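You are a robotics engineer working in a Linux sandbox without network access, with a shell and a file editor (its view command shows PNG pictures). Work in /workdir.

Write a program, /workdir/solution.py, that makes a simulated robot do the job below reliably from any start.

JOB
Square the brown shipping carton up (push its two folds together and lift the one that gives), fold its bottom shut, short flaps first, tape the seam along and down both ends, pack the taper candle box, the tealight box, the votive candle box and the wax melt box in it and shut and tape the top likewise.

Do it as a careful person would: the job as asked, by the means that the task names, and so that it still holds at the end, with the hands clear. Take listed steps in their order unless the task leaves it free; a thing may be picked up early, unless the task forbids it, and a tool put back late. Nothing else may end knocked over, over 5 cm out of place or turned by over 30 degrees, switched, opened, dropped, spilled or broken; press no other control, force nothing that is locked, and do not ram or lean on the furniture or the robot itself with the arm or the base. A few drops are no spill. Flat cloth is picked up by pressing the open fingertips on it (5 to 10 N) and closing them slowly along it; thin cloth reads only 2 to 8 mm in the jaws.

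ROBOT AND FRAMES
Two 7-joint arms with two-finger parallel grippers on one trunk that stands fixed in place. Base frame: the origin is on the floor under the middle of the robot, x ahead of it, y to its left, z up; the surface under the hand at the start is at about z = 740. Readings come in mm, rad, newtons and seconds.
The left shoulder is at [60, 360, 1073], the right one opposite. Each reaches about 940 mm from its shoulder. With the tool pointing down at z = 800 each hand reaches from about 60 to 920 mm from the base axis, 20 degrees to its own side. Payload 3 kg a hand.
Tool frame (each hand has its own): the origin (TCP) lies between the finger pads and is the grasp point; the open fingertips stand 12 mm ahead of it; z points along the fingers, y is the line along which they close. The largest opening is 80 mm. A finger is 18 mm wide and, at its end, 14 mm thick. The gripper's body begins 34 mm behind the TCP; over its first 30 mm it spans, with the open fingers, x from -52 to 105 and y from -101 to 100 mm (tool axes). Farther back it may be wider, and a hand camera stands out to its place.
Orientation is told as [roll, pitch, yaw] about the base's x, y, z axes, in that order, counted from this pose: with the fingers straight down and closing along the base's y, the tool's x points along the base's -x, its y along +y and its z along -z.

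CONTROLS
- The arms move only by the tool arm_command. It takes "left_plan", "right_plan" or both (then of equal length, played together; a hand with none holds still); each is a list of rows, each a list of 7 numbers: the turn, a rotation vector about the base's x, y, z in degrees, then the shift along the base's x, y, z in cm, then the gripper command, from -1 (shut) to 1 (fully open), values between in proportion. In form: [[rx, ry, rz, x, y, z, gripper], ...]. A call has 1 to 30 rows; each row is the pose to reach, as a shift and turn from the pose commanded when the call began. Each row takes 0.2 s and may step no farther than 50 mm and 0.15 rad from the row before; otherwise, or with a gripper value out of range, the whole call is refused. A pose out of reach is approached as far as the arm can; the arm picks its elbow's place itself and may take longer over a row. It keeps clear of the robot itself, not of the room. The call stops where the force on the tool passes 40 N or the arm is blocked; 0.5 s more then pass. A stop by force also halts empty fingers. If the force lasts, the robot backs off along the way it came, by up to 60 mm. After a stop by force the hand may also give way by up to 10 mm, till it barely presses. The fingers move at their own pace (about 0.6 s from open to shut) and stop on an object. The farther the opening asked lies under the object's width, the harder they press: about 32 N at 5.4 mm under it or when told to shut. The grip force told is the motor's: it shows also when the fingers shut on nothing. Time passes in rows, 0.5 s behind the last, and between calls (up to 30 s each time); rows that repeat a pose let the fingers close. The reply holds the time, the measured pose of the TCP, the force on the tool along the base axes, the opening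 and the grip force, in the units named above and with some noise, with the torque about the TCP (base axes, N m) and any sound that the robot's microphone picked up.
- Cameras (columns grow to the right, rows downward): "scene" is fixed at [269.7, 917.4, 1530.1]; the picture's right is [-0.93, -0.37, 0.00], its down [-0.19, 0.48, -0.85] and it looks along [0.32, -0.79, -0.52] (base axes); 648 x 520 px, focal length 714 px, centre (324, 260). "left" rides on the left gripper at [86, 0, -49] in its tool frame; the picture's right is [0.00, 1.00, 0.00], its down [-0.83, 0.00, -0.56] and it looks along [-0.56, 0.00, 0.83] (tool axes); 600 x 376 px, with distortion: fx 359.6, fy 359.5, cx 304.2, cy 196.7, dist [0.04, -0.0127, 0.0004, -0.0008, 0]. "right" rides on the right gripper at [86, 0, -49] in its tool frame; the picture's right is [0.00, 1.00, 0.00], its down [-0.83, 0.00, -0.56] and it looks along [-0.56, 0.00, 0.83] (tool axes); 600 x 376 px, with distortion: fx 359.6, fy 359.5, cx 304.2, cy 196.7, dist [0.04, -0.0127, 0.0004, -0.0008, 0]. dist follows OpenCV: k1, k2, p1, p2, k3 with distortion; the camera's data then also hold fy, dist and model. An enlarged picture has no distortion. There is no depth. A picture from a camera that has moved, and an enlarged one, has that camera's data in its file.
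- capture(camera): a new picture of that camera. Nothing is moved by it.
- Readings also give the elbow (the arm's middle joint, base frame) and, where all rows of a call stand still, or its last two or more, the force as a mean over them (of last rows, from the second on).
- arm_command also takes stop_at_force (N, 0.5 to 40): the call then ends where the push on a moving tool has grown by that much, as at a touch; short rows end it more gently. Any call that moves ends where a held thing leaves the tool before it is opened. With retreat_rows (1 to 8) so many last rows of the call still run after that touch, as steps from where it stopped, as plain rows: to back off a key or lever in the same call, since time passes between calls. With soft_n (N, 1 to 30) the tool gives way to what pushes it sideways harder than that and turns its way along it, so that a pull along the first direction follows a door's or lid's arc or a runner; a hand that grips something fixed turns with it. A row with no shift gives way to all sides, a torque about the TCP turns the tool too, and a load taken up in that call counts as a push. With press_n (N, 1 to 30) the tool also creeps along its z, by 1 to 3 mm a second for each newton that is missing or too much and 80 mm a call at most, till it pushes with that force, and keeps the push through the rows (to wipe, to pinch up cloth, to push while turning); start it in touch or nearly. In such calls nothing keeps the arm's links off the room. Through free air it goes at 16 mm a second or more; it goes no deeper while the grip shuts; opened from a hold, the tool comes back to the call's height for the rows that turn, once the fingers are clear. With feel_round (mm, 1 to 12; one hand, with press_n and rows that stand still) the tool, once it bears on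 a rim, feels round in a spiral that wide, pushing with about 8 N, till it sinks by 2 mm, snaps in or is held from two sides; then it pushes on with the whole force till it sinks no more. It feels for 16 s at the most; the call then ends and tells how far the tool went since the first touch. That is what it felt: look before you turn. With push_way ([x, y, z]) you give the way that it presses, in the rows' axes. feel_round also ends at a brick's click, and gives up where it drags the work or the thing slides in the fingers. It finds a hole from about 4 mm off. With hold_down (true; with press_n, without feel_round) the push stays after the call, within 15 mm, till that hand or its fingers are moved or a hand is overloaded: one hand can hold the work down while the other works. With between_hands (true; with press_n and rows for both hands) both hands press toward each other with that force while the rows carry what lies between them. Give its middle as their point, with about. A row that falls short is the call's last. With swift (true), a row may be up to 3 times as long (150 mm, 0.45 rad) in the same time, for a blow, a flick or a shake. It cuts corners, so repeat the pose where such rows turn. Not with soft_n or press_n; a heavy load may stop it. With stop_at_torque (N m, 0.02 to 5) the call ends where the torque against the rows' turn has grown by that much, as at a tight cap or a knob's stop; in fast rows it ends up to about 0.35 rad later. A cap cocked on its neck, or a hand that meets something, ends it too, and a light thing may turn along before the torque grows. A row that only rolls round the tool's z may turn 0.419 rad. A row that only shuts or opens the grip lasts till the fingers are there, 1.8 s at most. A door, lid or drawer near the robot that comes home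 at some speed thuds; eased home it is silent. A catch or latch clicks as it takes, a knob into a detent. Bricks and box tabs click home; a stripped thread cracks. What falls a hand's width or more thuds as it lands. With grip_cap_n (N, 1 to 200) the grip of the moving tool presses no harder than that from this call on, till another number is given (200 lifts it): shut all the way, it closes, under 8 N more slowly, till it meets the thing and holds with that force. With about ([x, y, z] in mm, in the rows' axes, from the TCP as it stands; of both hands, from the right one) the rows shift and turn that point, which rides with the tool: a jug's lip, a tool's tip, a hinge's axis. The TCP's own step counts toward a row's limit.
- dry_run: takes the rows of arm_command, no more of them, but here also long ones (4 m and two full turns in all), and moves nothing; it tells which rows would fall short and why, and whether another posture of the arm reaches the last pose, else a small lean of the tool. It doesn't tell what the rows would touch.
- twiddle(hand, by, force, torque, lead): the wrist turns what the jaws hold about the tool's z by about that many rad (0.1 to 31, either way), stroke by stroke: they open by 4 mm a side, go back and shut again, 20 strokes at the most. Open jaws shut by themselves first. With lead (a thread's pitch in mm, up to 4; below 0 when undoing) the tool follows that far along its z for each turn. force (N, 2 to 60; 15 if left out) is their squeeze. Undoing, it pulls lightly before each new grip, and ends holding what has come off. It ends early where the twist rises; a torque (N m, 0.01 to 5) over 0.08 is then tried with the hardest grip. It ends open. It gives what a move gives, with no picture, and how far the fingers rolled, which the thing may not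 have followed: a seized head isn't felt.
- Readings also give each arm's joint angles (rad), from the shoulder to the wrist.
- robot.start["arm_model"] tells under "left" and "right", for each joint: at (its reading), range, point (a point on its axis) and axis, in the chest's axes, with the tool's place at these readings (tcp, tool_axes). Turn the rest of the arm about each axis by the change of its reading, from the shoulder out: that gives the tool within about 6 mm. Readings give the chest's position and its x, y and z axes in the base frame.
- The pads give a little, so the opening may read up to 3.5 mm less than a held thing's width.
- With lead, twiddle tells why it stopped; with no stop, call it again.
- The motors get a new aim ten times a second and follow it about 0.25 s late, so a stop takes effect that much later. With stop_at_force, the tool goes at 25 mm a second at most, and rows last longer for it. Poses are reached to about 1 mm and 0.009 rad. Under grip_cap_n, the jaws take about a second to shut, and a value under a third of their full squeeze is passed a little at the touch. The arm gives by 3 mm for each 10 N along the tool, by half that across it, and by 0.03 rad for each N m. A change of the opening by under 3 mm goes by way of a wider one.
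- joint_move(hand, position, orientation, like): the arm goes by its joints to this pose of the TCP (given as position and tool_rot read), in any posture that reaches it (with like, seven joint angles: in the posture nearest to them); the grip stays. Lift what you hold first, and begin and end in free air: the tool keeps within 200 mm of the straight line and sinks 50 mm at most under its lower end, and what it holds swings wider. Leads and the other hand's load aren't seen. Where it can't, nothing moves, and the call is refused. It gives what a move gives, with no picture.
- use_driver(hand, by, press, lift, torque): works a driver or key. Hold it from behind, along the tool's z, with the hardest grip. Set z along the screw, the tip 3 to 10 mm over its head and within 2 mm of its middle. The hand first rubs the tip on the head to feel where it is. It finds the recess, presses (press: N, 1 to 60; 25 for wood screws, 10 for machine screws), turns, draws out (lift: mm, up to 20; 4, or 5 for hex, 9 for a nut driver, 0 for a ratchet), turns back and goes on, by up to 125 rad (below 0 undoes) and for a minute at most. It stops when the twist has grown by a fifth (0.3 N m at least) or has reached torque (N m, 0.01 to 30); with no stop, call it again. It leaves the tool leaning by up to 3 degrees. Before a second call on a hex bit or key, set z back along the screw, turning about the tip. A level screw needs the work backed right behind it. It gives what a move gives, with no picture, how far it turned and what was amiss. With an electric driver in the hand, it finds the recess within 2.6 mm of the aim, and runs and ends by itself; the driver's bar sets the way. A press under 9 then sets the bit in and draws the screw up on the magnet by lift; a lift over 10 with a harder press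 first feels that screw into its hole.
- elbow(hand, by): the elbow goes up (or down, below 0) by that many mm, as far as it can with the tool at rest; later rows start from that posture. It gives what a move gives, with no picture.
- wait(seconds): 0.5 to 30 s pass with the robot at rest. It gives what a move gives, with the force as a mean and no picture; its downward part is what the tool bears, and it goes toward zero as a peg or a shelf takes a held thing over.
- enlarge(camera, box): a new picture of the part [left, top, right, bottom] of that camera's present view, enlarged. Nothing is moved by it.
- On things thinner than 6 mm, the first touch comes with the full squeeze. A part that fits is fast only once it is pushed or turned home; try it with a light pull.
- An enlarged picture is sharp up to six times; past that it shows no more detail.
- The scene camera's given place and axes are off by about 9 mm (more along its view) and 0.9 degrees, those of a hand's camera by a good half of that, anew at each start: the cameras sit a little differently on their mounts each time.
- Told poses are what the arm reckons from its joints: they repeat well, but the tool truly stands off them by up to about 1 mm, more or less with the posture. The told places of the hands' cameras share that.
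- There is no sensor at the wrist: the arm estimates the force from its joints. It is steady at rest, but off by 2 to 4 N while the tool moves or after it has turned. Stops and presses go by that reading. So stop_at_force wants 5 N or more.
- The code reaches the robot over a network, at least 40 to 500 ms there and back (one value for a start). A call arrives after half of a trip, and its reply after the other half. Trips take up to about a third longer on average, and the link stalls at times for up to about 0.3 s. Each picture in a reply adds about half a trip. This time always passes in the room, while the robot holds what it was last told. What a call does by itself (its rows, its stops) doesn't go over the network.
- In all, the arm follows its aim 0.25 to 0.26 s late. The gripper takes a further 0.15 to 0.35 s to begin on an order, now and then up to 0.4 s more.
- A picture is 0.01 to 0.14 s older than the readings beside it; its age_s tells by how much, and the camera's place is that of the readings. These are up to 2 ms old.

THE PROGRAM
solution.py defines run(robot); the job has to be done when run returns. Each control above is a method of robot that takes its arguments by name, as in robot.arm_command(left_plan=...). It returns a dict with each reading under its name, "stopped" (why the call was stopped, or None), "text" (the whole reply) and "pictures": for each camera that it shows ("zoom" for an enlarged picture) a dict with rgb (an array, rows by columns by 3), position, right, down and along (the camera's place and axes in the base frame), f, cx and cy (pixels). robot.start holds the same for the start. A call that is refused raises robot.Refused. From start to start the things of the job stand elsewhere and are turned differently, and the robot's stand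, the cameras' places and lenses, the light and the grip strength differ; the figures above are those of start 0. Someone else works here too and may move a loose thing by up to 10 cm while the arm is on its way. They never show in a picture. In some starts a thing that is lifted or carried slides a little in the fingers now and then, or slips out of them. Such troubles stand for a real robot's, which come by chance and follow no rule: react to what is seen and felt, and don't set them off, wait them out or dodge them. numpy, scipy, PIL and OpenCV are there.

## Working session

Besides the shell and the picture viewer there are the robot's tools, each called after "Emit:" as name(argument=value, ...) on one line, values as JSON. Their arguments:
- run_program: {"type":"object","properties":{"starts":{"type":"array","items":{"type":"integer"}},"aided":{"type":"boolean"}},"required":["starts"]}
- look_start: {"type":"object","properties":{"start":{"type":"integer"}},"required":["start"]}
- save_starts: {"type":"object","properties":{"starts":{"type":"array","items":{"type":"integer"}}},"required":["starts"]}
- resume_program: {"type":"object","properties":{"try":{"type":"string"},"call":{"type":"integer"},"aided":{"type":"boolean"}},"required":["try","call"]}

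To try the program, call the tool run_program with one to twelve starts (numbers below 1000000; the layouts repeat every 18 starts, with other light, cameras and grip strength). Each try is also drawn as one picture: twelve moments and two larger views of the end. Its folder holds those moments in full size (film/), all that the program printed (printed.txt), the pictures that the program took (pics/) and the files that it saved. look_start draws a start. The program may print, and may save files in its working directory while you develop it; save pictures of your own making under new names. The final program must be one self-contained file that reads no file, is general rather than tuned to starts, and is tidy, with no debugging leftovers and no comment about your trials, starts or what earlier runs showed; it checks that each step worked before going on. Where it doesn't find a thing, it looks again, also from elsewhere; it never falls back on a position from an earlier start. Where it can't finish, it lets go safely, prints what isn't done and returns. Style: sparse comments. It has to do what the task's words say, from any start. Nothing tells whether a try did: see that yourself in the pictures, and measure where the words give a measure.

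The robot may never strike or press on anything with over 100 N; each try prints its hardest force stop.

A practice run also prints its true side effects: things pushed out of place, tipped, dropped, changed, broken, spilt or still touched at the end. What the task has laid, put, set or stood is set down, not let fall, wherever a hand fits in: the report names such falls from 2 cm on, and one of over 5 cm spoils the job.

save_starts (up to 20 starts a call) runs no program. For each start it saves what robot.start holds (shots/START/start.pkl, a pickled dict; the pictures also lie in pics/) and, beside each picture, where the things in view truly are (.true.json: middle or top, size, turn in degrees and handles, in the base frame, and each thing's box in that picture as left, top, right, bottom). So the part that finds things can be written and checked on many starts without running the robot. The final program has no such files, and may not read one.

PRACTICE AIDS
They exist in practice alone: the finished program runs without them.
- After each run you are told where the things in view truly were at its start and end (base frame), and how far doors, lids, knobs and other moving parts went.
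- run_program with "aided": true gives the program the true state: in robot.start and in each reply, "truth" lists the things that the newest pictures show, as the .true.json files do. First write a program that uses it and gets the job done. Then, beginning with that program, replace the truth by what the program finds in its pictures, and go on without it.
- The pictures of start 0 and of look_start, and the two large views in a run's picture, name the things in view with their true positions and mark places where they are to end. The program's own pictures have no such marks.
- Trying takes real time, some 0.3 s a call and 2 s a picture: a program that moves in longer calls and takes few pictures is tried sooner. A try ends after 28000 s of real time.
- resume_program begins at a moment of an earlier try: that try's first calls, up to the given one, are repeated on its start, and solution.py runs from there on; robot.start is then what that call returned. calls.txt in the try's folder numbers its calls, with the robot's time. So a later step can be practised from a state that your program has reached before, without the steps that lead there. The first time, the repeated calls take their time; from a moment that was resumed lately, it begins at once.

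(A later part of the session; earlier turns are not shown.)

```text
truly, at the end (base frame, mm): brown shipping carton middle [506.0, 137.0, 792.0], turned 20.0 degrees; brown shipping carton back top flap middle [553.0, 15.0, 843.0], turned to 90.3 degrees (shut 90.0, open 0.0); brown shipping carton back wall middle [568.0, -26.0, 792.0], turned to 90.7 degrees (shut 90.0, open 0.0); brown shipping carton front top flap middle [521.0, 96.0, 843.0], turned to 90.2 degrees (shut 90.0, open 0.0)
truly, parts that move: brown shipping carton right bottom flap turns from 90 (shut) to 0 (open) degrees: -0 at the start, -0 to 121 on the way, 89.7 at the end; brown shipping carton left top flap turns from 90 (shut) to 0 (open) degrees: 0 at the start, -0.1 to 103.8 on the way, 90 at the end; brown shipping carton left wall turns from 90 (shut) to 0 (open) degrees: 2 at the start, 2 to 132.3 on the way, 89.3 at the end; brown shipping carton back bottom flap turns from 90 (shut) to 0 (open) degrees: 0 at the start, -3 to 90.3 on the way, 90 at the end; brown shipping carton front top flap turns from 90 (shut) to 0 (open) degrees: -0 at the start, -0.1 to 90.3 on the way, 90.2 at the end; brown shipping carton right wall turns from 90 (shut) to 0 (open) degrees: 2 at the start, 2 to 89.9 on the way, 89.3 at the end; brown shipping carton back wall turns from 90 (shut) to 0 (open) degrees: 178 at the start, 47.7 to 178 on the way, 90.7 at the end; brown shipping carton left bottom flap turns from 90 (shut) to 0 (open) degrees: 0 at the start, 0 to 120 on the way, 89.7 at the end

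start 133: the program ran to its end; ended at 1186 s after 613 calls; force stops 0; side effects: none; picture: runs/067_start133/film.png
truly, at the start (base frame, mm): brown shipping carton middle [545.0, 81.0, 742.0], turned -80.0 degrees; taper candle box middle [408.0, -386.0, 753.0], turned 141.0 degrees; brown shipping carton inside top [501.0, 73.0, 828.0], turned -80.0 degrees; tealight box middle [810.0, -28.0, 757.0], turned 76.0 degrees; votive candle box middle [646.0, -272.0, 761.0], turned 14.0 degrees; wax melt box middle [820.0, -380.0, 754.0], turned -7.0 degrees; brown shipping carton left wall middle [539.0, 116.0, 749.0], turned to 2.0 degrees (shut 90.0, open 0.0); brown shipping carton left top flap middle [627.0, 132.0, 749.0], turned to 0.0 degrees (shut 90.0, open 0.0); brown shipping carton right bottom flap middle [492.0, -136.0, 745.0], turned to -0.0 degrees (shut 90.0, open 0.0); brown shipping carton front top flap middle [637.0, 98.0, 742.0], turned to 0.0 degrees (shut 90.0, open 0.0); brown shipping carton right wall middle [581.0, -121.0, 745.0], turned to 2.0 degrees (shut 90.0, open 0.0); brown shipping carton left bottom flap middle [450.0, 100.0, 749.0], turned to 0.0 degrees (shut 90.0, open 0.0); brown shipping carton back bottom flap middle [482.0, -102.0, 752.0], turned to 0.0 degrees (shut 90.0, open 0.0); brown shipping carton back wall middle [575.0, -86.0, 752.0], turned to 178.0 degrees (shut 90.0, open 0.0); brown shipping carton front bottom flap middle [452.0, 65.0, 742.0], turned to 0.0 degrees (shut 90.0, open 0.0); red tape gun middle [767.0, 278.0, 769.0], turned -99.0 degrees
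truly, at the end (base frame, mm): brown shipping carton middle [468.0, 113.0, 792.0], turned 21.0 degrees; brown shipping carton back top flap middle [516.0, -8.0, 843.0], turned to 90.3 degrees (shut 90.0, open 0.0); brown shipping carton back wall middle [532.0, -48.0, 792.0], turned to 90.7 degrees (shut 90.0, open 0.0); brown shipping carton right top flap middle [574.0, 60.0, 839.0], turned to 90.0 degrees (shut 90.0, open 0.0); brown shipping carton front top flap middle [483.0, 73.0, 843.0], turned to 90.2 degrees (shut 90.0, open 0.0)
truly, parts that move: brown shipping carton left wall turns from 90 (shut) to 0 (open) degrees: 2 at the start, 2 to 132.9 on the way, 89.3 at the end; brown shipping carton left top flap turns from 90 (shut) to 0 (open) degrees: 0 at the start, 0 to 103.8 on the way, 90 at the end; brown shipping carton right bottom flap turns from 90 (shut) to 0 (open) degrees: -0 at the start, -0 to 120.3 on the way, 89.7 at the end; brown shipping carton front top flap turns from 90 (shut) to 0 (open) degrees: 0 at the start, -0.4 to 90.3 on the way, 90.2 at the end; brown shipping carton right wall turns from 90 (shut) to 0 (open) degrees: 2 at the start, 2 to 89.9 on the way, 89.3 at the end; brown shipping carton left bottom flap turns from 90 (shut) to 0 (open) degrees: 0 at the start, 0 to 120.4 on the way, 89.7 at the end; brown shipping carton back bottom flap turns from 90 (shut) to 0 (open) degrees: 0 at the start, -3 to 90.3 on the way, 90 at the end; brown shipping carton back wall turns from 90 (shut) to 0 (open) degrees: 178 at the start, 47.1 to 178 on the way, 90.7 at the end

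start 135: the program ran to its end; ended at 1283 s after 660 calls; force stops 0; side effects: none; picture: runs/067_start135/film.png
truly, at the start (base frame, mm): taper candle box middle [416.0, -375.0, 753.0], turned 156.0 degrees; brown shipping carton inside top [510.0, 167.0, 828.0], turned -115.0 degrees; tealight box middle [773.0, -202.0, 757.0], turned -138.0 degrees; votive candle box middle [443.0, -263.0, 761.0], turned 17.0 degrees; wax melt box middle [724.0, -349.0, 754.0], turned -179.0 degrees; brown shipping carton left wall middle [565.0, 180.0, 749.0], turned to 2.0 degrees (shut 90.0, open 0.0); brown shipping carton left top flap middle [647.0, 142.0, 749.0], turned to 0.0 degrees (shut 90.0, open 0.0); brown shipping carton left bottom flap middle [484.0, 218.0, 749.0], turned to 0.0 degrees (shut 90.0, open 0.0); brown shipping carton front top flap middle [636.0, 109.0, 742.0], turned to 0.0 degrees (shut 90.0, open 0.0); brown shipping carton front bottom flap middle [466.0, 188.0, 742.0], turned to 0.0 degrees (shut 90.0, open 0.0); red tape gun middle [771.0, 255.0, 769.0], turned -82.0 degrees; brown shipping carton right top flap middle [546.0, -76.0, 745.0], turned to -0.0 degrees (shut 90.0, open 0.0); brown shipping carton back wall middle [479.0, -6.0, 752.0], turned to 178.0 degrees (shut 90.0, open 0.0); brown shipping carton back top flap middle [564.0, -46.0, 752.0], turned to 0.0 degrees (shut 90.0, open 0.0); brown shipping carton back bottom flap middle [394.0, 34.0, 752.0], turned to 0.0 degrees (shut 90.0, open 0.0); brown shipping carton right wall middle [464.0, -38.0, 745.0], turned to 2.0 degrees (shut 90.0, open 0.0)
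truly, at the end (base frame, mm): brown shipping carton middle [471.0, 111.0, 792.0], turned 21.0 degrees; brown shipping carton back top flap middle [519.0, -10.0, 843.0], turned to 90.3 degrees (shut 90.0, open 0.0); brown shipping carton back wall middle [534.0, -51.0, 792.0], turned to 90.7 degrees (shut 90.0, open 0.0); brown shipping carton left top flap middle [429.0, 3.0, 839.0], turned to 90.0 degrees (shut 90.0, open 0.0); brown shipping carton right top flap middle [576.0, 58.0, 839.0], turned to 90.0 degrees (shut 90.0, open 0.0); brown shipping carton front top flap middle [486.0, 71.0, 843.0], turned to 90.2 degrees (shut 90.0, open 0.0)
truly, parts that move: brown shipping carton left wall turns from 90 (shut) to 0 (open) degrees: 2 at the start, 2 to 135 on the way, 89.3 at the end; brown shipping carton left top flap turns from 90 (shut) to 0 (open) degrees: 0 at the start, 0 to 103.8 on the way, 90 at the end; brown shipping carton left bottom flap turns from 90 (shut) to 0 (open) degrees: 0 at the start, 0 to 120 on the way, 89.7 at the end; brown shipping carton front top flap turns from 90 (shut) to 0 (open) degrees: 0 at the start, -0.4 to 90.3 on the way, 90.2 at the end; brown shipping carton front bottom flap turns from 90 (shut) to 0 (open) degrees: 0 at the start, -1.5 to 90.3 on the way, 90 at the end; brown shipping carton right top flap turns from 90 (shut) to 0 (open) degrees: -0 at the start, -0 to 110 on the way, 90 at the end; brown shipping carton back wall turns from 90 (shut) to 0 (open) degrees: 178 at the start, 45 to 178 on the way, 90.7 at the end; brown shipping carton back top flap turns from 90 (shut) to 0 (open) degrees: 0 at the start, -2 to 90.3 on the way, 90.3 at the end
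Folding and taping the bottom: stopped in row 19 (left hand): the held thing left the tool; the commanded pose is now the measured one.

start 137: the program ran to its end; ended at 1187 s after 607 calls; force stops 0; side effects: none; picture: runs/067_start137/film.png
truly, at the start (base frame, mm): brown shipping carton middle [621.0, 10.0, 742.0], turned -77.0 degrees; taper candle box middle [574.0, -413.0, 753.0], turned -168.0 degrees; brown shipping carton inside top [578.0, -1.0, 828.0], turned -77.0 degrees; tealight box middle [901.0, -147.0, 757.0], turned 48.0 degrees; votive candle box middle [819.0, -364.0, 761.0], turned 9.0 degrees; wax melt box middle [744.0, -523.0, 754.0], turned -63.0 degrees; brown shipping carton right bottom flap middle [581.0, -211.0, 745.0], turned to -0.0 degrees (shut 90.0, open 0.0); brown shipping carton back bottom flap middle [569.0, -177.0, 752.0], turned to 0.0 degrees (shut 90.0, open 0.0); brown shipping carton left top flap middle [700.0, 65.0, 749.0], turned to 0.0 degrees (shut 90.0, open 0.0); brown shipping carton left wall middle [613.0, 44.0, 749.0], turned to 2.0 degrees (shut 90.0, open 0.0); brown shipping carton front top flap middle [712.0, 32.0, 742.0], turned to 0.0 degrees (shut 90.0, open 0.0); brown shipping carton back wall middle [661.0, -155.0, 752.0], turned to 178.0 degrees (shut 90.0, open 0.0); red tape gun middle [871.0, 165.0, 769.0], turned -63.0 degrees; brown shipping carton left bottom flap middle [525.0, 23.0, 749.0], turned to 0.0 degrees (shut 90.0, open 0.0); brown shipping carton front bottom flap middle [530.0, -12.0, 742.0], turned to 0.0 degrees (shut 90.0, open 0.0); brown shipping carton back top flap middle [752.0, -134.0, 752.0], turned to 0.0 degrees (shut 90.0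, open 0.0)
truly, at the end (base frame, mm): brown shipping carton middle [507.0, 129.0, 792.0], turned 21.0 degrees; brown shipping carton back top flap middle [556.0, 8.0, 843.0], turned to 90.3 degrees (shut 90.0, open 0.0); brown shipping carton back wall middle [572.0, -32.0, 792.0], turned to 90.8 degrees (shut 90.0, open 0.0); brown shipping carton front top flap middle [522.0, 88.0, 843.0], turned to 90.2 degrees (shut 90.0, open 0.0)
truly, parts that move: brown shipping carton right bottom flap turns from 90 (shut) to 0 (open) degrees: -0 at the start, -0 to 122.3 on the way, 89.7 at the end; brown shipping carton back bottom flap turns from 90 (shut) to 0 (open) degrees: 0 at the start, -3.1 to 90.3 on the way, 90 at the end; brown shipping carton left top flap turns from 90 (shut) to 0 (open) degrees: 0 at the start, 0 to 103.8 on the way, 90 at the end; brown shipping carton left wall turns from 90 (shut) to 0 (open) degrees: 2 at the start, 2 to 133.5 on the way, 89.2 at the end; brown shipping carton front top flap turns from 90 (shut) to 0 (open) degrees: 0 at the start, -0.6 to 90.3 on the way, 90.2 at the end; brown shipping carton back wall turns from 90 (shut) to 0 (open) degrees: 178 at the start, 46.5 to 178 on the way, 90.8 at the end; brown shipping carton left bottom flap turns from 90 (shut) to 0 (open) degrees: 0 at the start, 0 to 121.6 on the way, 89.7 at the end; brown shipping carton front bottom flap turns from 90 (shut) to 0 (open) degrees: 0 at the start, -1.5 to 90.3 on the way, 90 at the end
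Packing the taper candle box: the taper candle box was moved.

start 138: the program ran to its end; ended at 1216 s after 591 calls; force stops 0; side effects: none; picture: runs/067_start138/film.png
truly, at the start (base frame, mm): brown shipping carton middle [510.0, 182.0, 742.0], turned 89.0 degrees; taper candle box middle [591.0, -30.0, 753.0], turned 26.0 degrees; brown shipping carton inside top [554.0, 181.0, 829.0], turned 89.0 degrees; tealight box middle [769.0, -303.0, 757.0], turned -178.0 degrees; votive candle box middle [535.0, -224.0, 761.0], turned 67.0 degrees; wax melt box middle [824.0, -206.0, 754.0], turned -116.0 degrees; brown shipping carton back bottom flap middle [606.0, 350.0, 752.0], turned to 0.0 degrees (shut 90.0, open 0.0); brown shipping carton back wall middle [512.0, 352.0, 752.0], turned to 178.0 degrees (shut 90.0, open 0.0); brown shipping carton front bottom flap middle [604.0, 180.0, 742.0], turned to -0.0 degrees (shut 90.0, open 0.0); brown shipping carton left bottom flap middle [599.0, 145.0, 749.0], turned to 0.0 degrees (shut 90.0, open 0.0); brown shipping carton right bottom flap middle [603.0, 386.0, 745.0], turned to -0.0 degrees (shut 90.0, open 0.0); brown shipping carton left wall middle [509.0, 147.0, 749.0], turned to 2.0 degrees (shut 90.0, open 0.0); red tape gun middle [754.0, 271.0, 769.0], turned -80.0 degrees; brown shipping carton right wall middle [513.0, 387.0, 745.0], turned to 2.0 degrees (shut 90.0, open 0.0); brown shipping carton back top flap middle [419.0, 353.0, 752.0], turned to 0.0 degrees (shut 90.0, open 0.0); brown shipping carton front top flap middle [416.0, 183.0, 742.0], turned to -0.0 degrees (shut 90.0, open 0.0)
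truly, at the end (base frame, mm): brown shipping carton middle [474.0, 105.0, 792.0], turned 21.0 degrees; brown shipping carton back top flap middle [522.0, -17.0, 843.0], turned to 90.3 degrees (shut 90.0, open 0.0); brown shipping carton back wall middle [537.0, -57.0, 792.0], turned to 90.8 degrees (shut 90.0, open 0.0); brown shipping carton left top flap middle [432.0, -4.0, 839.0], turned to 90.0 degrees (shut 90.0, open 0.0); brown shipping carton left wall middle [392.0, -20.0, 792.0], turned to 89.2 degrees (shut 90.0, open 0.0); brown shipping carton right top flap middle [579.0, 51.0, 839.0], turned to 90.0 degrees (shut 90.0, open 0.0); brown shipping carton front top flap middle [489.0, 64.0, 843.0], turned to 90.2 degrees (shut 90.0, open 0.0)
truly, parts that move: brown shipping carton back bottom flap turns from 90 (shut) to 0 (open) degrees: 0 at the start, -2.8 to 90.3 on the way, 90 at the end; brown shipping carton back wall turns from 90 (shut) to 0 (open) degrees: 178 at the start, 47.3 to 178 on the way, 90.8 at the end; brown shipping carton front bottom flap turns from 90 (shut) to 0 (open) degrees: -0 at the start, -1.5 to 90.3 on the way, 90 at the end; brown shipping carton left bottom flap turns from 90 (shut) to 0 (open) degrees: 0 at the start, 0 to 120.4 on the way, 89.7 at the end; brown shipping carton right bottom flap turns from 90 (shut) to 0 (open) degrees: -0 at the start, -0 to 120.9 on the way, 89.7 at the end; brown shipping carton left wall turns from 90 (shut) to 0 (open) degrees: 2 at the start, 2 to 132.7 on the way, 89.2 at the end; brown shipping carton right wall turns from 90 (shut) to 0 (open) degrees: 2 at the start, 2 to 132.7 on the way, 89.2 at the end; brown shipping carton back top flap turns from 90 (shut) to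 0 (open) degrees: 0 at the start, -2.3 to 90.3 on the way, 90.3 at the end

start 139: the program ran to its end; ended at 1209 s after 610 calls; force stops 0; side effects: none; picture: runs/067_start139/film.png
truly, at the start (base frame, mm): brown shipping carton middle [630.0, 55.0, 742.0], turned -90.0 degrees; taper candle box middle [682.0, -387.0, 753.0], turned -109.0 degrees; brown shipping carton inside top [585.0, 55.0, 828.0], turned -90.0 degrees; tealight box middle [867.0, -99.0, 757.0], turned 54.0 degrees; votive candle box middle [907.0, -242.0, 761.0], turned 7.0 degrees; wax melt box middle [516.0, -333.0, 754.0], turned 159.0 degrees; brown shipping carton left wall middle [630.0, 90.0, 749.0], turned to 2.0 degrees (shut 90.0, open 0.0); brown shipping carton left bottom flap middle [540.0, 90.0, 749.0], turned to 0.0 degrees (shut 90.0, open 0.0); brown shipping carton right bottom flap middle [540.0, -150.0, 745.0], turned to -0.0 degrees (shut 90.0, open 0.0); brown shipping carton left top flap middle [720.0, 90.0, 749.0], turned to 0.0 degrees (shut 90.0, open 0.0); brown shipping carton front bottom flap middle [536.0, 55.0, 742.0], turned to 0.0 degrees (shut 90.0, open 0.0); brown shipping carton back bottom flap middle [536.0, -115.0, 752.0], turned to 0.0 degrees (shut 90.0, open 0.0); brown shipping carton front top flap middle [724.0, 55.0, 742.0], turned to 0.0 degrees (shut 90.0, open 0.0); brown shipping carton right wall middle [630.0, -150.0, 745.0], turned to 2.0 degrees (shut 90.0, open 0.0); brown shipping carton back wall middle [630.0, -115.0, 752.0], turned to 178.0 degrees (shut 90.0, open 0.0); red tape gun middle [854.0, 221.0, 769.0], turned -80.0 degrees
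truly, at the end (base frame, mm): brown shipping carton middle [500.0, 130.0, 792.0], turned 22.0 degrees; brown shipping carton back top flap middle [550.0, 9.0, 843.0], turned to 90.3 degrees (shut 90.0, open 0.0); brown shipping carton back wall middle [566.0, -31.0, 792.0], turned to 90.7 degrees (shut 90.0, open 0.0); brown shipping carton left top flap middle [460.0, 21.0, 839.0], turned to 90.0 degrees (shut 90.0, open 0.0); brown shipping carton left wall middle [420.0, 4.0, 792.0], turned to 89.3 degrees (shut 90.0, open 0.0); brown shipping carton front top flap middle [516.0, 90.0, 843.0], turned to 90.2 degrees (shut 90.0, open 0.0)
truly, parts that move: brown shipping carton left wall turns from 90 (shut) to 0 (open) degrees: 2 at the start, 2 to 133.1 on the way, 89.3 at the end; brown shipping carton left bottom flap turns from 90 (shut) to 0 (open) degrees: 0 at the start, 0 to 120.5 on the way, 89.7 at the end; brown shipping carton right bottom flap turns from 90 (shut) to 0 (open) degrees: -0 at the start, -0 to 121.6 on the way, 89.7 at the end; brown shipping carton left top flap turns from 90 (shut) to 0 (open) degrees: 0 at the start, 0 to 103.8 on the way, 90 at the end; brown shipping carton front bottom flap turns from 90 (shut) to 0 (open) degrees: 0 at the start, -1.5 to 90.3 on the way, 90 at the end; brown shipping carton back bottom flap turns from 90 (shut) to 0 (open) degrees: 0 at the start, -2.7 to 90.3 on the way, 90 at the end; brown shipping carton front top flap turns from 90 (shut) to 0 (open) degrees: 0 at the start, -0.5 to 90.3 on the way, 90.2 at the end; brown shipping carton right wall turns from 90 (shut) to 0 (open) degrees: 2 at the start, 2 to 89.9 on the way, 89.3 at the end
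```

```bash
cd /workdir && ls && wc -l src/*.py && cp -r src dev/src067 && for d in runs/067_start*; do echo == $d; grep -E "taped|!!" $d/dbg.txt | head -20; done
```

```text
__pycache__
b
c
d
dev
lg
mk
mont.py
pics
runs
shots
solution.py
src
start0
v
  183 src/a_base.py
  204 src/b_arms.py
  278 src/c_eyes.py
  294 src/c_fit.py
  774 src/d_job.py
   79 src/t_truth.py
   80 src/z_dev.py
 1892 total
== runs/067_start124
69 !! stopped in row 1 (left hand): the force on the tool passed its limit at 40 N (the readings are from after the stop); the commanded pose is now the mea
266 !! heard: rip, rip, rip
271 !! heard: rip, rip
273 !! heard: rip, rip, rip, rip
274 !! heard: rip, rip, rip, rip, rip
275 !! heard: rip
281 !! heard: rip, rip, rip
282 !! heard: snap
306 == taped t 581
318 taped True
582 !! heard: rip, rip, rip
587 !! heard: rip, rip
589 !! heard: rip, rip, rip, rip
590 !! heard: rip, rip, rip, rip
591 !! heard: rip, rip
597 !! heard: rip, rip, rip, snap, rip
598 !! heard: snap
622 == taped t 1180
634 taped True
== runs/067_start125
210 !! heard: rip, rip, rip
215 !! heard: rip, rip
217 !! heard: rip, rip, rip, rip
218 !! heard: rip, rip, rip, rip, rip
219 !! heard: rip
225 !! heard: rip, rip
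226 !! heard: snap
250 == taped t 485
262 taped True
534 !! heard: rip, rip, rip
539 !! heard: rip, rip
541 !! heard: rip, rip, rip, rip
542 !! heard: rip, rip, rip, rip, rip
543 !! heard: rip
549 !! heard: rip, rip, rip
550 !! heard: snap
574 == taped t 1078
586 taped True
== runs/067_start126
196 !! heard: rip, rip, rip
201 !! heard: rip, rip
203 !! heard: rip, rip, rip, rip
204 !! heard: rip, rip, rip, rip, rip
205 !! heard: rip
211 !! heard: rip, rip, rip
212 !! heard: snap
235 == taped t 471
246 taped True
495 !! heard: rip, rip, rip
500 !! heard: rip, rip
502 !! heard: rip, rip, rip, rip
503 !! heard: rip, rip, rip, rip, rip
504 !! heard: rip
510 !! heard: rip, rip, rip
511 !! heard: snap
536 == taped t 1052
548 taped True
== runs/067_start127
224 !! heard: rip, rip, rip
229 !! heard: rip, rip
231 !! heard: rip, rip, rip, rip
232 !! heard: rip, rip, rip, rip, rip
233 !! heard: rip
239 !! heard: rip, rip, rip
240 !! heard: snap
263 == taped t 614
275 taped True
572 !! heard: rip, rip, rip
577 !! heard: rip
579 !! heard: rip, rip, rip, rip
580 !! heard: rip, rip, rip, rip, rip
581 !! heard: rip
587 !! heard: rip, rip, rip, snap, rip
588 !! heard: snap
611 == taped t 1391
623 taped True
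== runs/067_start128
205 !! heard: rip, rip, rip
211 !! heard: rip
212 !! heard: rip, rip, rip, rip, rip
213 !! heard: rip, rip, rip, rip
214 !! heard: rip
221 !! heard: rip, rip, rip
222 !! heard: snap
246 == taped t 461
258 taped True
520 !! heard: rip, snap, rip, snap, rip, rip, rip
525 !! heard: rip, rip
528 !! heard: rip, rip, rip, rip
529 !! heard: rip, rip, rip, rip, rip
530 !! heard: rip
536 !! heard: rip, rip, rip, snap, rip
537 !! heard: snap
562 == taped t 1033
574 taped True
== runs/067_start129
225 !! heard: rip, rip, rip
230 !! heard: rip, rip
232 !! heard: rip, rip, rip, rip
233 !! heard: rip, rip, rip, rip, rip
234 !! heard: rip
240 !! heard: rip, rip, rip
241 !! heard: snap
264 == taped t 538
275 taped True
521 !! heard: rip, rip, rip
526 !! heard: rip, rip
528 !! heard: rip, rip, rip, rip
529 !! heard: rip, rip, rip, rip, rip
530 !! heard: rip
536 !! heard: rip, rip, rip
537 !! heard: snap
562 == taped t 1119
574 taped True
== runs/067_start131
220 !! heard: rip, rip, rip
225 !! heard: rip, rip
227 !! heard: rip, rip, rip, rip
228 !! heard: rip, rip, rip, rip, rip
229 !! heard: rip
235 !! heard: rip, rip, rip
236 !! heard: snap
259 == taped t 573
270 taped True
523 !! heard: rip, rip, rip
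528 !! heard: rip, rip
530 !! heard: rip, rip, rip, rip
531 !! heard: rip, rip, rip, rip, rip
532 !! heard: rip
538 !! heard: rip, rip, rip
539 !! heard: snap
564 == taped t 1217
576 taped True
== runs/067_start133
225 !! heard: rip, rip, rip
230 !! heard: rip, rip
232 !! heard: rip, rip, rip, rip
233 !! heard: rip, rip, rip, rip, rip
234 !! heard: rip
240 !! heard: rip, rip, rip
241 !! heard: snap
265 == taped t 533
277 taped True
555 !! heard: rip, rip, rip
560 !! heard: rip, rip
562 !! heard: rip, rip, rip, rip
563 !! heard: rip, rip, rip, rip, rip
564 !! heard: rip
570 !! heard: rip, rip, rip
571 !! heard: snap
595 == taped t 1158
607 taped True
== runs/067_start135
190 !! heard: thud stopped in row 19 (left hand): the held thing left the tool; the commanded pose is now the measured one
270 !! heard: rip, rip, rip
275 !! heard: rip, rip
277 !! heard: rip, rip, rip, rip
278 !! heard: rip, rip, rip, rip, rip
279 !! heard: rip
285 !! heard: rip, rip, rip
286 !! heard: snap
310 == taped t 606
322 taped True
601 !! heard: rip, rip, rip
606 !! heard: rip, rip
608 !! heard: rip, rip, rip, rip
609 !! heard: rip, rip, rip, rip, rip
610 !! heard: rip
616 !! heard: rip, rip, rip
617 !! heard: snap
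642 == taped t 1255
654 taped True
== runs/067_start137
224 !! heard: rip, rip, rip
229 !! heard: rip, rip
231 !! heard: rip, rip, rip, rip
232 !! heard: rip, rip, rip, rip, rip
233 !! heard: rip
239 !! heard: rip, rip, rip
240 !! heard: snap
264 == taped t 534
275 taped True
548 !! heard: rip, rip, rip
553 !! heard: rip, rip
555 !! heard: rip, rip, rip, rip
556 !! heard: rip, rip, rip, rip, rip
557 !! heard: rip
563 !! heard: rip, rip, rip
564 !! heard: snap
589 == taped t 1158
601 taped True
== runs/067_start138
215 !! heard: rip, rip, rip
220 !! heard: rip, rip
222 !! heard: rip, rip, rip, rip
223 !! heard: rip, rip, rip, rip, rip
224 !! heard: rip
230 !! heard: rip, rip, rip
231 !! heard: snap
255 == taped t 540
267 taped True
533 !! heard: rip, rip, rip
538 !! heard: rip
540 !! heard: rip, rip, rip, rip
541 !! heard: rip, rip, rip, rip, rip
542 !! heard: rip
548 !! heard: rip, rip, rip
549 !! heard: snap
573 == taped t 1185
585 taped True
== runs/067_start139
223 !! heard: rip, rip, rip
228 !! heard: rip, rip
230 !! heard: rip, rip, rip, rip
231 !! heard: rip, rip, rip, rip, rip
232 !! heard: rip
238 !! heard: rip, rip, rip
239 !! heard: snap
262 == taped t 539
273 taped True
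551 !! heard: rip, rip, rip
556 !! heard: rip, rip
558 !! heard: rip, rip, rip, rip
559 !! heard: rip, rip, rip, rip, rip
560 !! heard: rip
566 !! heard: rip, rip, rip
567 !! heard: snap
592 == taped t 1179
604 taped True
```

```bash
cd /workdir && cat src/a_base.py src/b_arms.py
```

```text
"""Squares a flat carton, folds and tapes its bottom, packs four boxes, folds and tapes its top."""
import contextlib
import functools
import heapq
import itertools

import cv2
import numpy as np
from scipy.ndimage import map_coordinates
from scipy.spatial.transform import Rotation

L, R = 'left', 'right'
X, Y, Z = np.eye(3)
DOWN = np.diag([-1., 1., -1.])
SHOULDER = {L: np.array([60., 360., 1073.]), R: np.array([60., -360., 1073.])}
SIDE = {L: 1, R: -1}
TABLE = 740.

# Carton, mm: spans between the middles of the boards, wall heights, flap length, board thickness.
LONG, SHORT, LONG_HIGH, SHORT_HIGH, FLAP, BOARD = 243.5, 173.5, 101., 93., 86., 3.5
# Height of the upper long flaps' hinges with the carton on its shut bottom, and on its open top flaps.
UPRIGHT, UPENDED = 102.7, 187.
BOXES = {'taper candle box': (170, 48, 26), 'tealight box': (122, 42, 35),
         'votive candle box': (96, 50, 42), 'wax melt box': (84, 52, 28)}

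# Tape gun lying on its side, from the middle of its roll: x toward the nose, y toward the blade, z up.
GUN = 'tape gun'
GUN_GRIP = np.array([-74.5, -26.5, 0.])
GUN_ROLLER = np.array([104.5, -59.5, 0.])
GUN_BUTT = np.array([-169., -26.5, 0.])
GUN_MIDDLE, GUN_BULK = 29., (240, 150, 58)
GUN_SAG = 27.5
# Height of that middle, pitch and roll of the gun on either side and on either edge.
GUN_RESTS = (29, 0, 0), (29, 0, 180), (59, -7, 90), (54, -21, -90)
COLOURS = {**dict(zip(BOXES, ('red', 'blue', 'green', 'yellow'))), GUN: 'red'}


class Failed(Exception):
    """A step could not be done."""


class OutOfReach(Failed):
    """A box can't be got at as things stand."""


def vec(*values):
    return np.array(values, float)


def unit(v):
    return np.asarray(v, float) / np.linalg.norm(v)


def sin(degrees):
    return np.sin(np.radians(degrees))


def cos(degrees):
    return np.cos(np.radians(degrees))


def wrap(degrees, period=360.):
    return (degrees + period / 2) % period - period / 2


def ramp(x, low, high):
    return float(np.clip((x - low) / (high - low), 0, 1))


def rot(axis, degrees):
    return cv2.Rodrigues(unit(axis) * np.radians(degrees))[0]


def heading(degrees):
    return vec(cos(degrees), sin(degrees), 0)


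def azimuth(v):
    return np.degrees(np.arctan2(v[1], v[0]))


def at_height(p, z):
    return vec(p[0], p[1], z)


def frame(z, x):
    z = unit(z)
    x = unit(x - z * (x @ z))
    return np.column_stack([x, np.cross(z, x), z])


GUN_TOOL = frame(vec(sin(GUN_SAG), 0, -cos(GUN_SAG)), X)


def leaning(toward, degrees, camera):
    """Fingers down, the wrist leaning toward one side, the camera on another."""
    return frame(-Z * cos(degrees) - toward * sin(degrees), camera)


def tip_at(point, Q, x=0., y=0.):
    """The pose that puts the spot (x, y) of the fingertips' plane on a point."""
    return point - Q @ vec(x, y, 12), Q


def turn_between(Qa, Qb):
    return Rotation.from_matrix(Qb @ Qa.T).as_rotvec()


def blend(a, b, t):
    return a[0] + (b[0] - a[0]) * t, Rotation.from_rotvec(turn_between(a[1], b[1]) * t).as_matrix() @ a[1]


def shifted(pose, by):
    return pose[0] + by, pose[1]


def steps(points, sizes):
    """Points along a polyline of parameters, no farther apart than sizes; without the first."""
    points = np.array(points, float)
    out = []
        count = max(1, int(np.ceil(np.max(np.abs(b - a) / sizes))))
        out += list(np.linspace(a, b, count + 1)[1:])
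    return out


def rectangle(centre, yaw, x_range, y_range):
    e, n = heading(yaw)[:2], heading(yaw + 90)[:2]
    return np.array([centre[:2] + e * x_range[i] + n * y_range[j] for i, j in ((0, 0), (1, 0), (1, 1), (0, 1))])


def footprint(place, size):
    return rectangle(place, place[2], *[(-side / 2, side / 2) for side in size[:2]])


def gap(a, b):
    """Clearance of two rectangles along their sides' normals; negative where they overlap."""
    axes = np.array([unit(r[i] - r[0]) for r in (a, b) for i in (1, 3)]).T
    pa, pb = a @ axes, b @ axes
    return np.maximum(pa.min(0) - pb.max(0), pb.min(0) - pa.max(0)).max()


def least_gap(shape, others):
    return min([gap(shape, other) for other in others], default=1e3)


def wrist(h, pose):
    p, Q = pose
    return p - 207 * Q[:, 2] + 88 * Q @ unit(at_height(Q.T @ (SHOULDER[h] - p), 0))


def stretch(h, pose):
    """How far the wrist would be beyond the arm's easy reach."""
    return np.linalg.norm(wrist(h, pose) - SHOULDER[h]) - 706


def forearm(h, pose):
    """The middles of balls of 55 mm radius that cover the forearm's lower half with the elbow up."""
    back = SHOULDER[h] - wrist(h, pose)
    span, left = np.linalg.norm(back), unit(np.cross(back, Z))
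    rise = np.degrees(np.arccos(min(1, (span ** 2 + 393 ** 2 - 327 ** 2) / (2 * span * 393))))
    return np.array([wrist(h, pose) + rot(left, rise) @ back * up / span + left * SIDE[h] * aside
                     for up in (0, 50, 100, 150) for aside in (0, 40, 80)])


def shortest_way(free, good, pace=10.):
    """Shifts over the table that lead through free ones to the nearest good one; empty if there is no way."""
    queue, seen = [(0., [(0., 0., 0.)])], set()
    while queue:
        length, way = heapq.heappop(queue)
        if way[-1] not in seen and free(vec(*way[-1])):
            if good(vec(*way[-1])):
                return list(np.array(way))
            for step in itertools.product((-pace, 0, pace), (-pace, 0, pace), [0]):
                heapq.heappush(queue, (length + np.linalg.norm(step), way + [tuple(vec(*step) + way[-1])]))
        seen.add(way[-1])
    return []


def clearance(points, centre, yaw, size):
    """Distances of points from a block that stands on the table."""
    local = np.abs((points - at_height(centre, TABLE + size[2] / 2)) @ rot(Z, yaw)) - np.array(size) / 2
    return np.linalg.norm(np.maximum(local, 0), axis=-1) + np.minimum(local.max(-1), 0)


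class Arms:
    """Absolute poses on top of the robot's relative rows."""

    PARK = {L: vec(480, 450, 1100), R: vec(530, -290, 1100)}

    def __init__(self, robot):
        self.robot = robot
        self.last = robot.start
        self.aim = {h: self.pose(h) for h in (L, R)}
        self.opening = {h: 0. if self.squeeze(h) > 5 else self.width(h) for h in (L, R)}
        self.wall = -np.inf

    def pose(self, h):
        turn = Rotation.from_euler('xyz', self.last[h + '_tool_rot']).as_matrix()
        return np.array(self.last[h + '_position'], float), turn @ DOWN

    def force(self, h):
        return np.array(self.last[h + '_force'], float)

    def width(self, h):
        return self.last[h + '_grip_width']

    def squeeze(self, h):
        return self.last[h + '_gripper_force']

    def note(self, reply):
        if 'left_position' in reply:
            self.last = reply
        return reply

    def wait(self, seconds=0.5):
        self.note(self.robot.wait(seconds=seconds))

    def play(self, rows, **options):
        """Runs equally long lists of poses; False if the arms were stopped or fell short."""
        for first in range(0, len(next(iter(rows.values()))), 30):
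            part = {h: poses[first:first + 30] for h, poses in rows.items()}
            plans = {h + '_plan': [np.r_[np.degrees(turn_between(self.aim[h][1], Q)), (p - self.aim[h][0]) / 10,
                                         np.clip(self.opening[h] / 40 - 1, -1, 1)].tolist() for p, Q in poses]
                     for h, poses in part.items()}
            reply = self.note(self.robot.arm_command(**plans, **options))
            arrived = not reply['stopped']
            for h, poses in part.items():
                self.aim[h] = poses[-1]
                p, Q = self.pose(h)
                slack = 3 + 0.35 * np.linalg.norm(self.force(h))
                if (reply['stopped'] or np.linalg.norm(p - poses[-1][0]) > slack
                        or np.linalg.norm(turn_between(Q, poses[-1][1])) > 0.01 * slack):
                    self.aim[h] = p, Q
                    arrived = arrived and 'out of reach' not in reply['text']
            if not arrived:
                return False
            if any(self.aim[h] is not poses[-1] for h, poses in part.items()):
                return self.move({h: poses[first + len(part[h]) - 1:] for h, poses in rows.items()}, **options) \
                    if len(next(iter(rows.values()))) > 1 else True
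        return True

    def move(self, paths, step=40., spin=7., **options):
        """Goes through a pose or a list of poses for each hand, at most step mm and spin degrees a row."""
        paths = {h: path if isinstance(path, list) else [path] for h, path in paths.items()}
        rows = {h: [] for h in paths}
        here = dict(self.aim)
        for i in range(max(map(len, paths.values()))):
            goal = {h: path[min(i, len(path) - 1)] for h, path in paths.items()}
            count = int(np.ceil(max(max(np.linalg.norm(goal[h][0] - here[h][0]) / step, 1e-6,
                                        np.degrees(np.linalg.norm(turn_between(here[h][1], goal[h][1]))) / spin)
                                    for h in paths)))
            for h in paths:
                rows[h] += [blend(here[h], goal[h], (j + 1) / count) for j in range(count)]
            here = goal
        return self.play(rows, **options)

    def go(self, paths, step=40., spin=7., **options):
        if not self.move(paths, step, spin, **options):
            raise Failed(self.last['stopped'] or 'an arm could not reach')

    def shift(self, shifts, step=40.):
        self.go({h: shifted(self.aim[h], by) for h, by in shifts.items()}, step)

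    def jaws(self, openings):
        self.opening.update(openings)
        self.play({h: [self.aim[h]] * 2 for h in openings})

    @staticmethod
    def yaw(h, pose, last_joint=-45.):
        """The turn of a tool about the vertical, in the count that suits this angle of the last joint."""
        x, y, z, w = Rotation.from_matrix(pose[1] @ DOWN).as_quat()
        middle = azimuth(pose[0] - SHOULDER[h]) + last_joint * SIDE[h]
        return middle + wrap(2 * np.degrees(np.arctan2(z, w)) - middle)

    def wrist_room(self, h, pose):
        """Roughly how many degrees the last joint has left."""
        return 164 - abs(self.yaw(h, pose) - azimuth(pose[0] - SHOULDER[h]) + 45 * SIDE[h])

    def drawn_in(self, h, pose):
        """The pose shifted until it is within reach and the wrist is well off the wall."""
        p, Q = shifted(pose, 1.1 * max(0, stretch(h, pose)) * unit(at_height(SHOULDER[h] - pose[0], 0)))
        return p + Y * max(0, self.wall + 125 - min(p[1], p[1] - 250 * Q[1, 2])), Q

    def travel(self, goals, height, step=45., spin=8.):
        """Up to a height, across, turning the way that the wrist can, and down to the goals."""
        paths = {}
        for h, goal in goals.items():
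            a, b = [(at_height(p, max(p[2], height)), Q) for p, Q in (self.aim[h], goal)]
            paths[h] = a, b, self.yaw(h, b) - self.yaw(h, a, np.degrees(self.last[h + '_joint angles'][6]))
        count = int(max(max(np.linalg.norm(b[0] - a[0]) / step, abs(turn) / spin) for a, b, turn in paths.values()) * 1.1) + 1
        for h, (a, b, turn) in paths.items():
            unturned = b[0], rot(Z, -turn) @ b[1]
            across = [(t, blend(a, unturned, t)) for t in np.linspace(0, 1, count + 1)]
            paths[h] = [(p, rot(Z, turn * t) @ Q) for t, (p, Q) in across] + [goals[h]]
        if L in paths:
            paths[L][:-1] = self.detour(paths[L][:-1], paths[R][:-1] if R in paths else [self.aim[R]])
        for h, path in paths.items():
            path[:-1] = [self.drawn_in(h, pose) for pose in path[:-1]]
        if any(self.aim[h][0][2] < height - 1 for h in paths):
            self.rise({h: path[0] for h, path in paths.items()}, step, spin)
        folded = R in paths and min(np.linalg.norm((p - SHOULDER[R])[:2]) for p, _ in paths[R]) < 495
        size = 4 if folded else 20
        for first in range(1, count + 2, size):
            self.raise_elbows(*paths)
            if not self.move({h: path[first:first + size] for h, path in paths.items()}, step, spin):
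                if self.last['stopped']:
                    raise Failed(self.last['stopped'])
                for h, path in paths.items():
                    self.by_joints(h, path[-2])
                return self.go(goals, step, spin)

    def rise(self, goals, step, spin):
        """Lifts the hands. An arm that has wound itself up goes on by its joints, if it is above all things."""
        if not self.move(goals, step, spin):
            if self.last['stopped'] or min(self.aim[h][0][2] for h in goals) < TABLE + 220:
                raise Failed(self.last['stopped'] or 'an arm could not be lifted')
            for h, goal in goals.items():
                self.by_joints(h, goal)

    @staticmethod
    def detour(left, right):
        """Bends the left hand's way outward where it would come near the right hand."""
        points, others = np.array([p for p, _ in left]), np.array([p for p, _ in right])
        for bulge in range(0, 330, 30):
            bent = points + np.outer(sin(np.linspace(0, 180, len(left))), Y * bulge)
            apart = np.linalg.norm((bent - others)[:, :2], axis=1)
            if apart.min() >= min(320, apart[0], apart[-1]) and apart[len(left) // 3:-len(left) // 3].min(initial=320) >= 320:
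                break
        return [(p, Q) for p, (_, Q) in zip(bent, left)]

    def raise_elbows(self, *hands, play=110):
        """Keeps the elbows from swinging out into the room."""
        for h in hands:
            p, Q = self.aim[h]
            sideways = unit(np.cross(Z, p - 250 * Q[:, 2] - SHOULDER[h]))
            elbow = self.last[h + '_elbow'] - SHOULDER[h]
            if abs(elbow @ sideways) > (20 if h == R and elbow[1] < -45 else play):
                self.note(self.robot.elbow(hand=h, by=200))

    def by_joints(self, h, pose):
        """Goes to a pose with the arm untwisted and its elbow up."""
        bearing = azimuth(pose[0] - SHOULDER[h])
        like = np.radians([-SIDE[h] * bearing, 0, 0, 125, 0, 55, SIDE[h] * (self.yaw(h, pose) - bearing)])
        self.note(self.robot.joint_move(hand=h, position=pose[0].tolist(), like=like.tolist(),
                                        orientation=Rotation.from_matrix(pose[1] @ DOWN).as_euler('xyz').tolist()))
        self.aim[h] = self.pose(h)

    def park(self, *hands):
        self.travel({h: (self.PARK[h], DOWN) for h in hands}, 1080)
        self.relax(*hands)

    def relax(self, *hands, twist=0.55):
        for h in hands:
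            angles = self.last[h + '_joint angles']
            if abs(angles[4]) > 0.35 or abs(angles[2]) > twist:
                self.by_joints(h, self.aim[h])

    def withdraw(self):
        """Lifts low hands straight up, one at a time."""
        for h in sorted((L, R), key=lambda h: -self.pose(h)[0][2]):
            p, Q = self.aim[h]
            if p[2] < 1020:
                self.move({h: (at_height(p, 1020), Q)}, 20)

    def grip(self, h, least, most, what):
        self.jaws({h: 0})
        if not least < self.width(h) < most:
            raise Failed(f'{what} was not gripped')

    def at_rest(self):
        self.wait()
        return {h: self.force(h) for h in (L, R)}

    def press(self, ways, newtons, limit, what=None, rest=None):
        """Creeps along each hand's way until the hands push with that force, and tells how far that was."""
        rest = rest or self.at_rest()
        gone = 0.
        while True:
            push = np.mean([(rest[h] - self.force(h)) @ way for h, way in ways.items()])
            if push >= newtons - 0.5 or (gone >= limit and not what):
                return gone
            if gone >= limit:
                raise Failed(f'{what} could not be felt')
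            step = np.clip((newtons - push) / 3.3, 0.8, 3)
            self.go({h: [shifted(self.aim[h], way * step)] * 3 for h, way in ways.items()})
            gone += step
```

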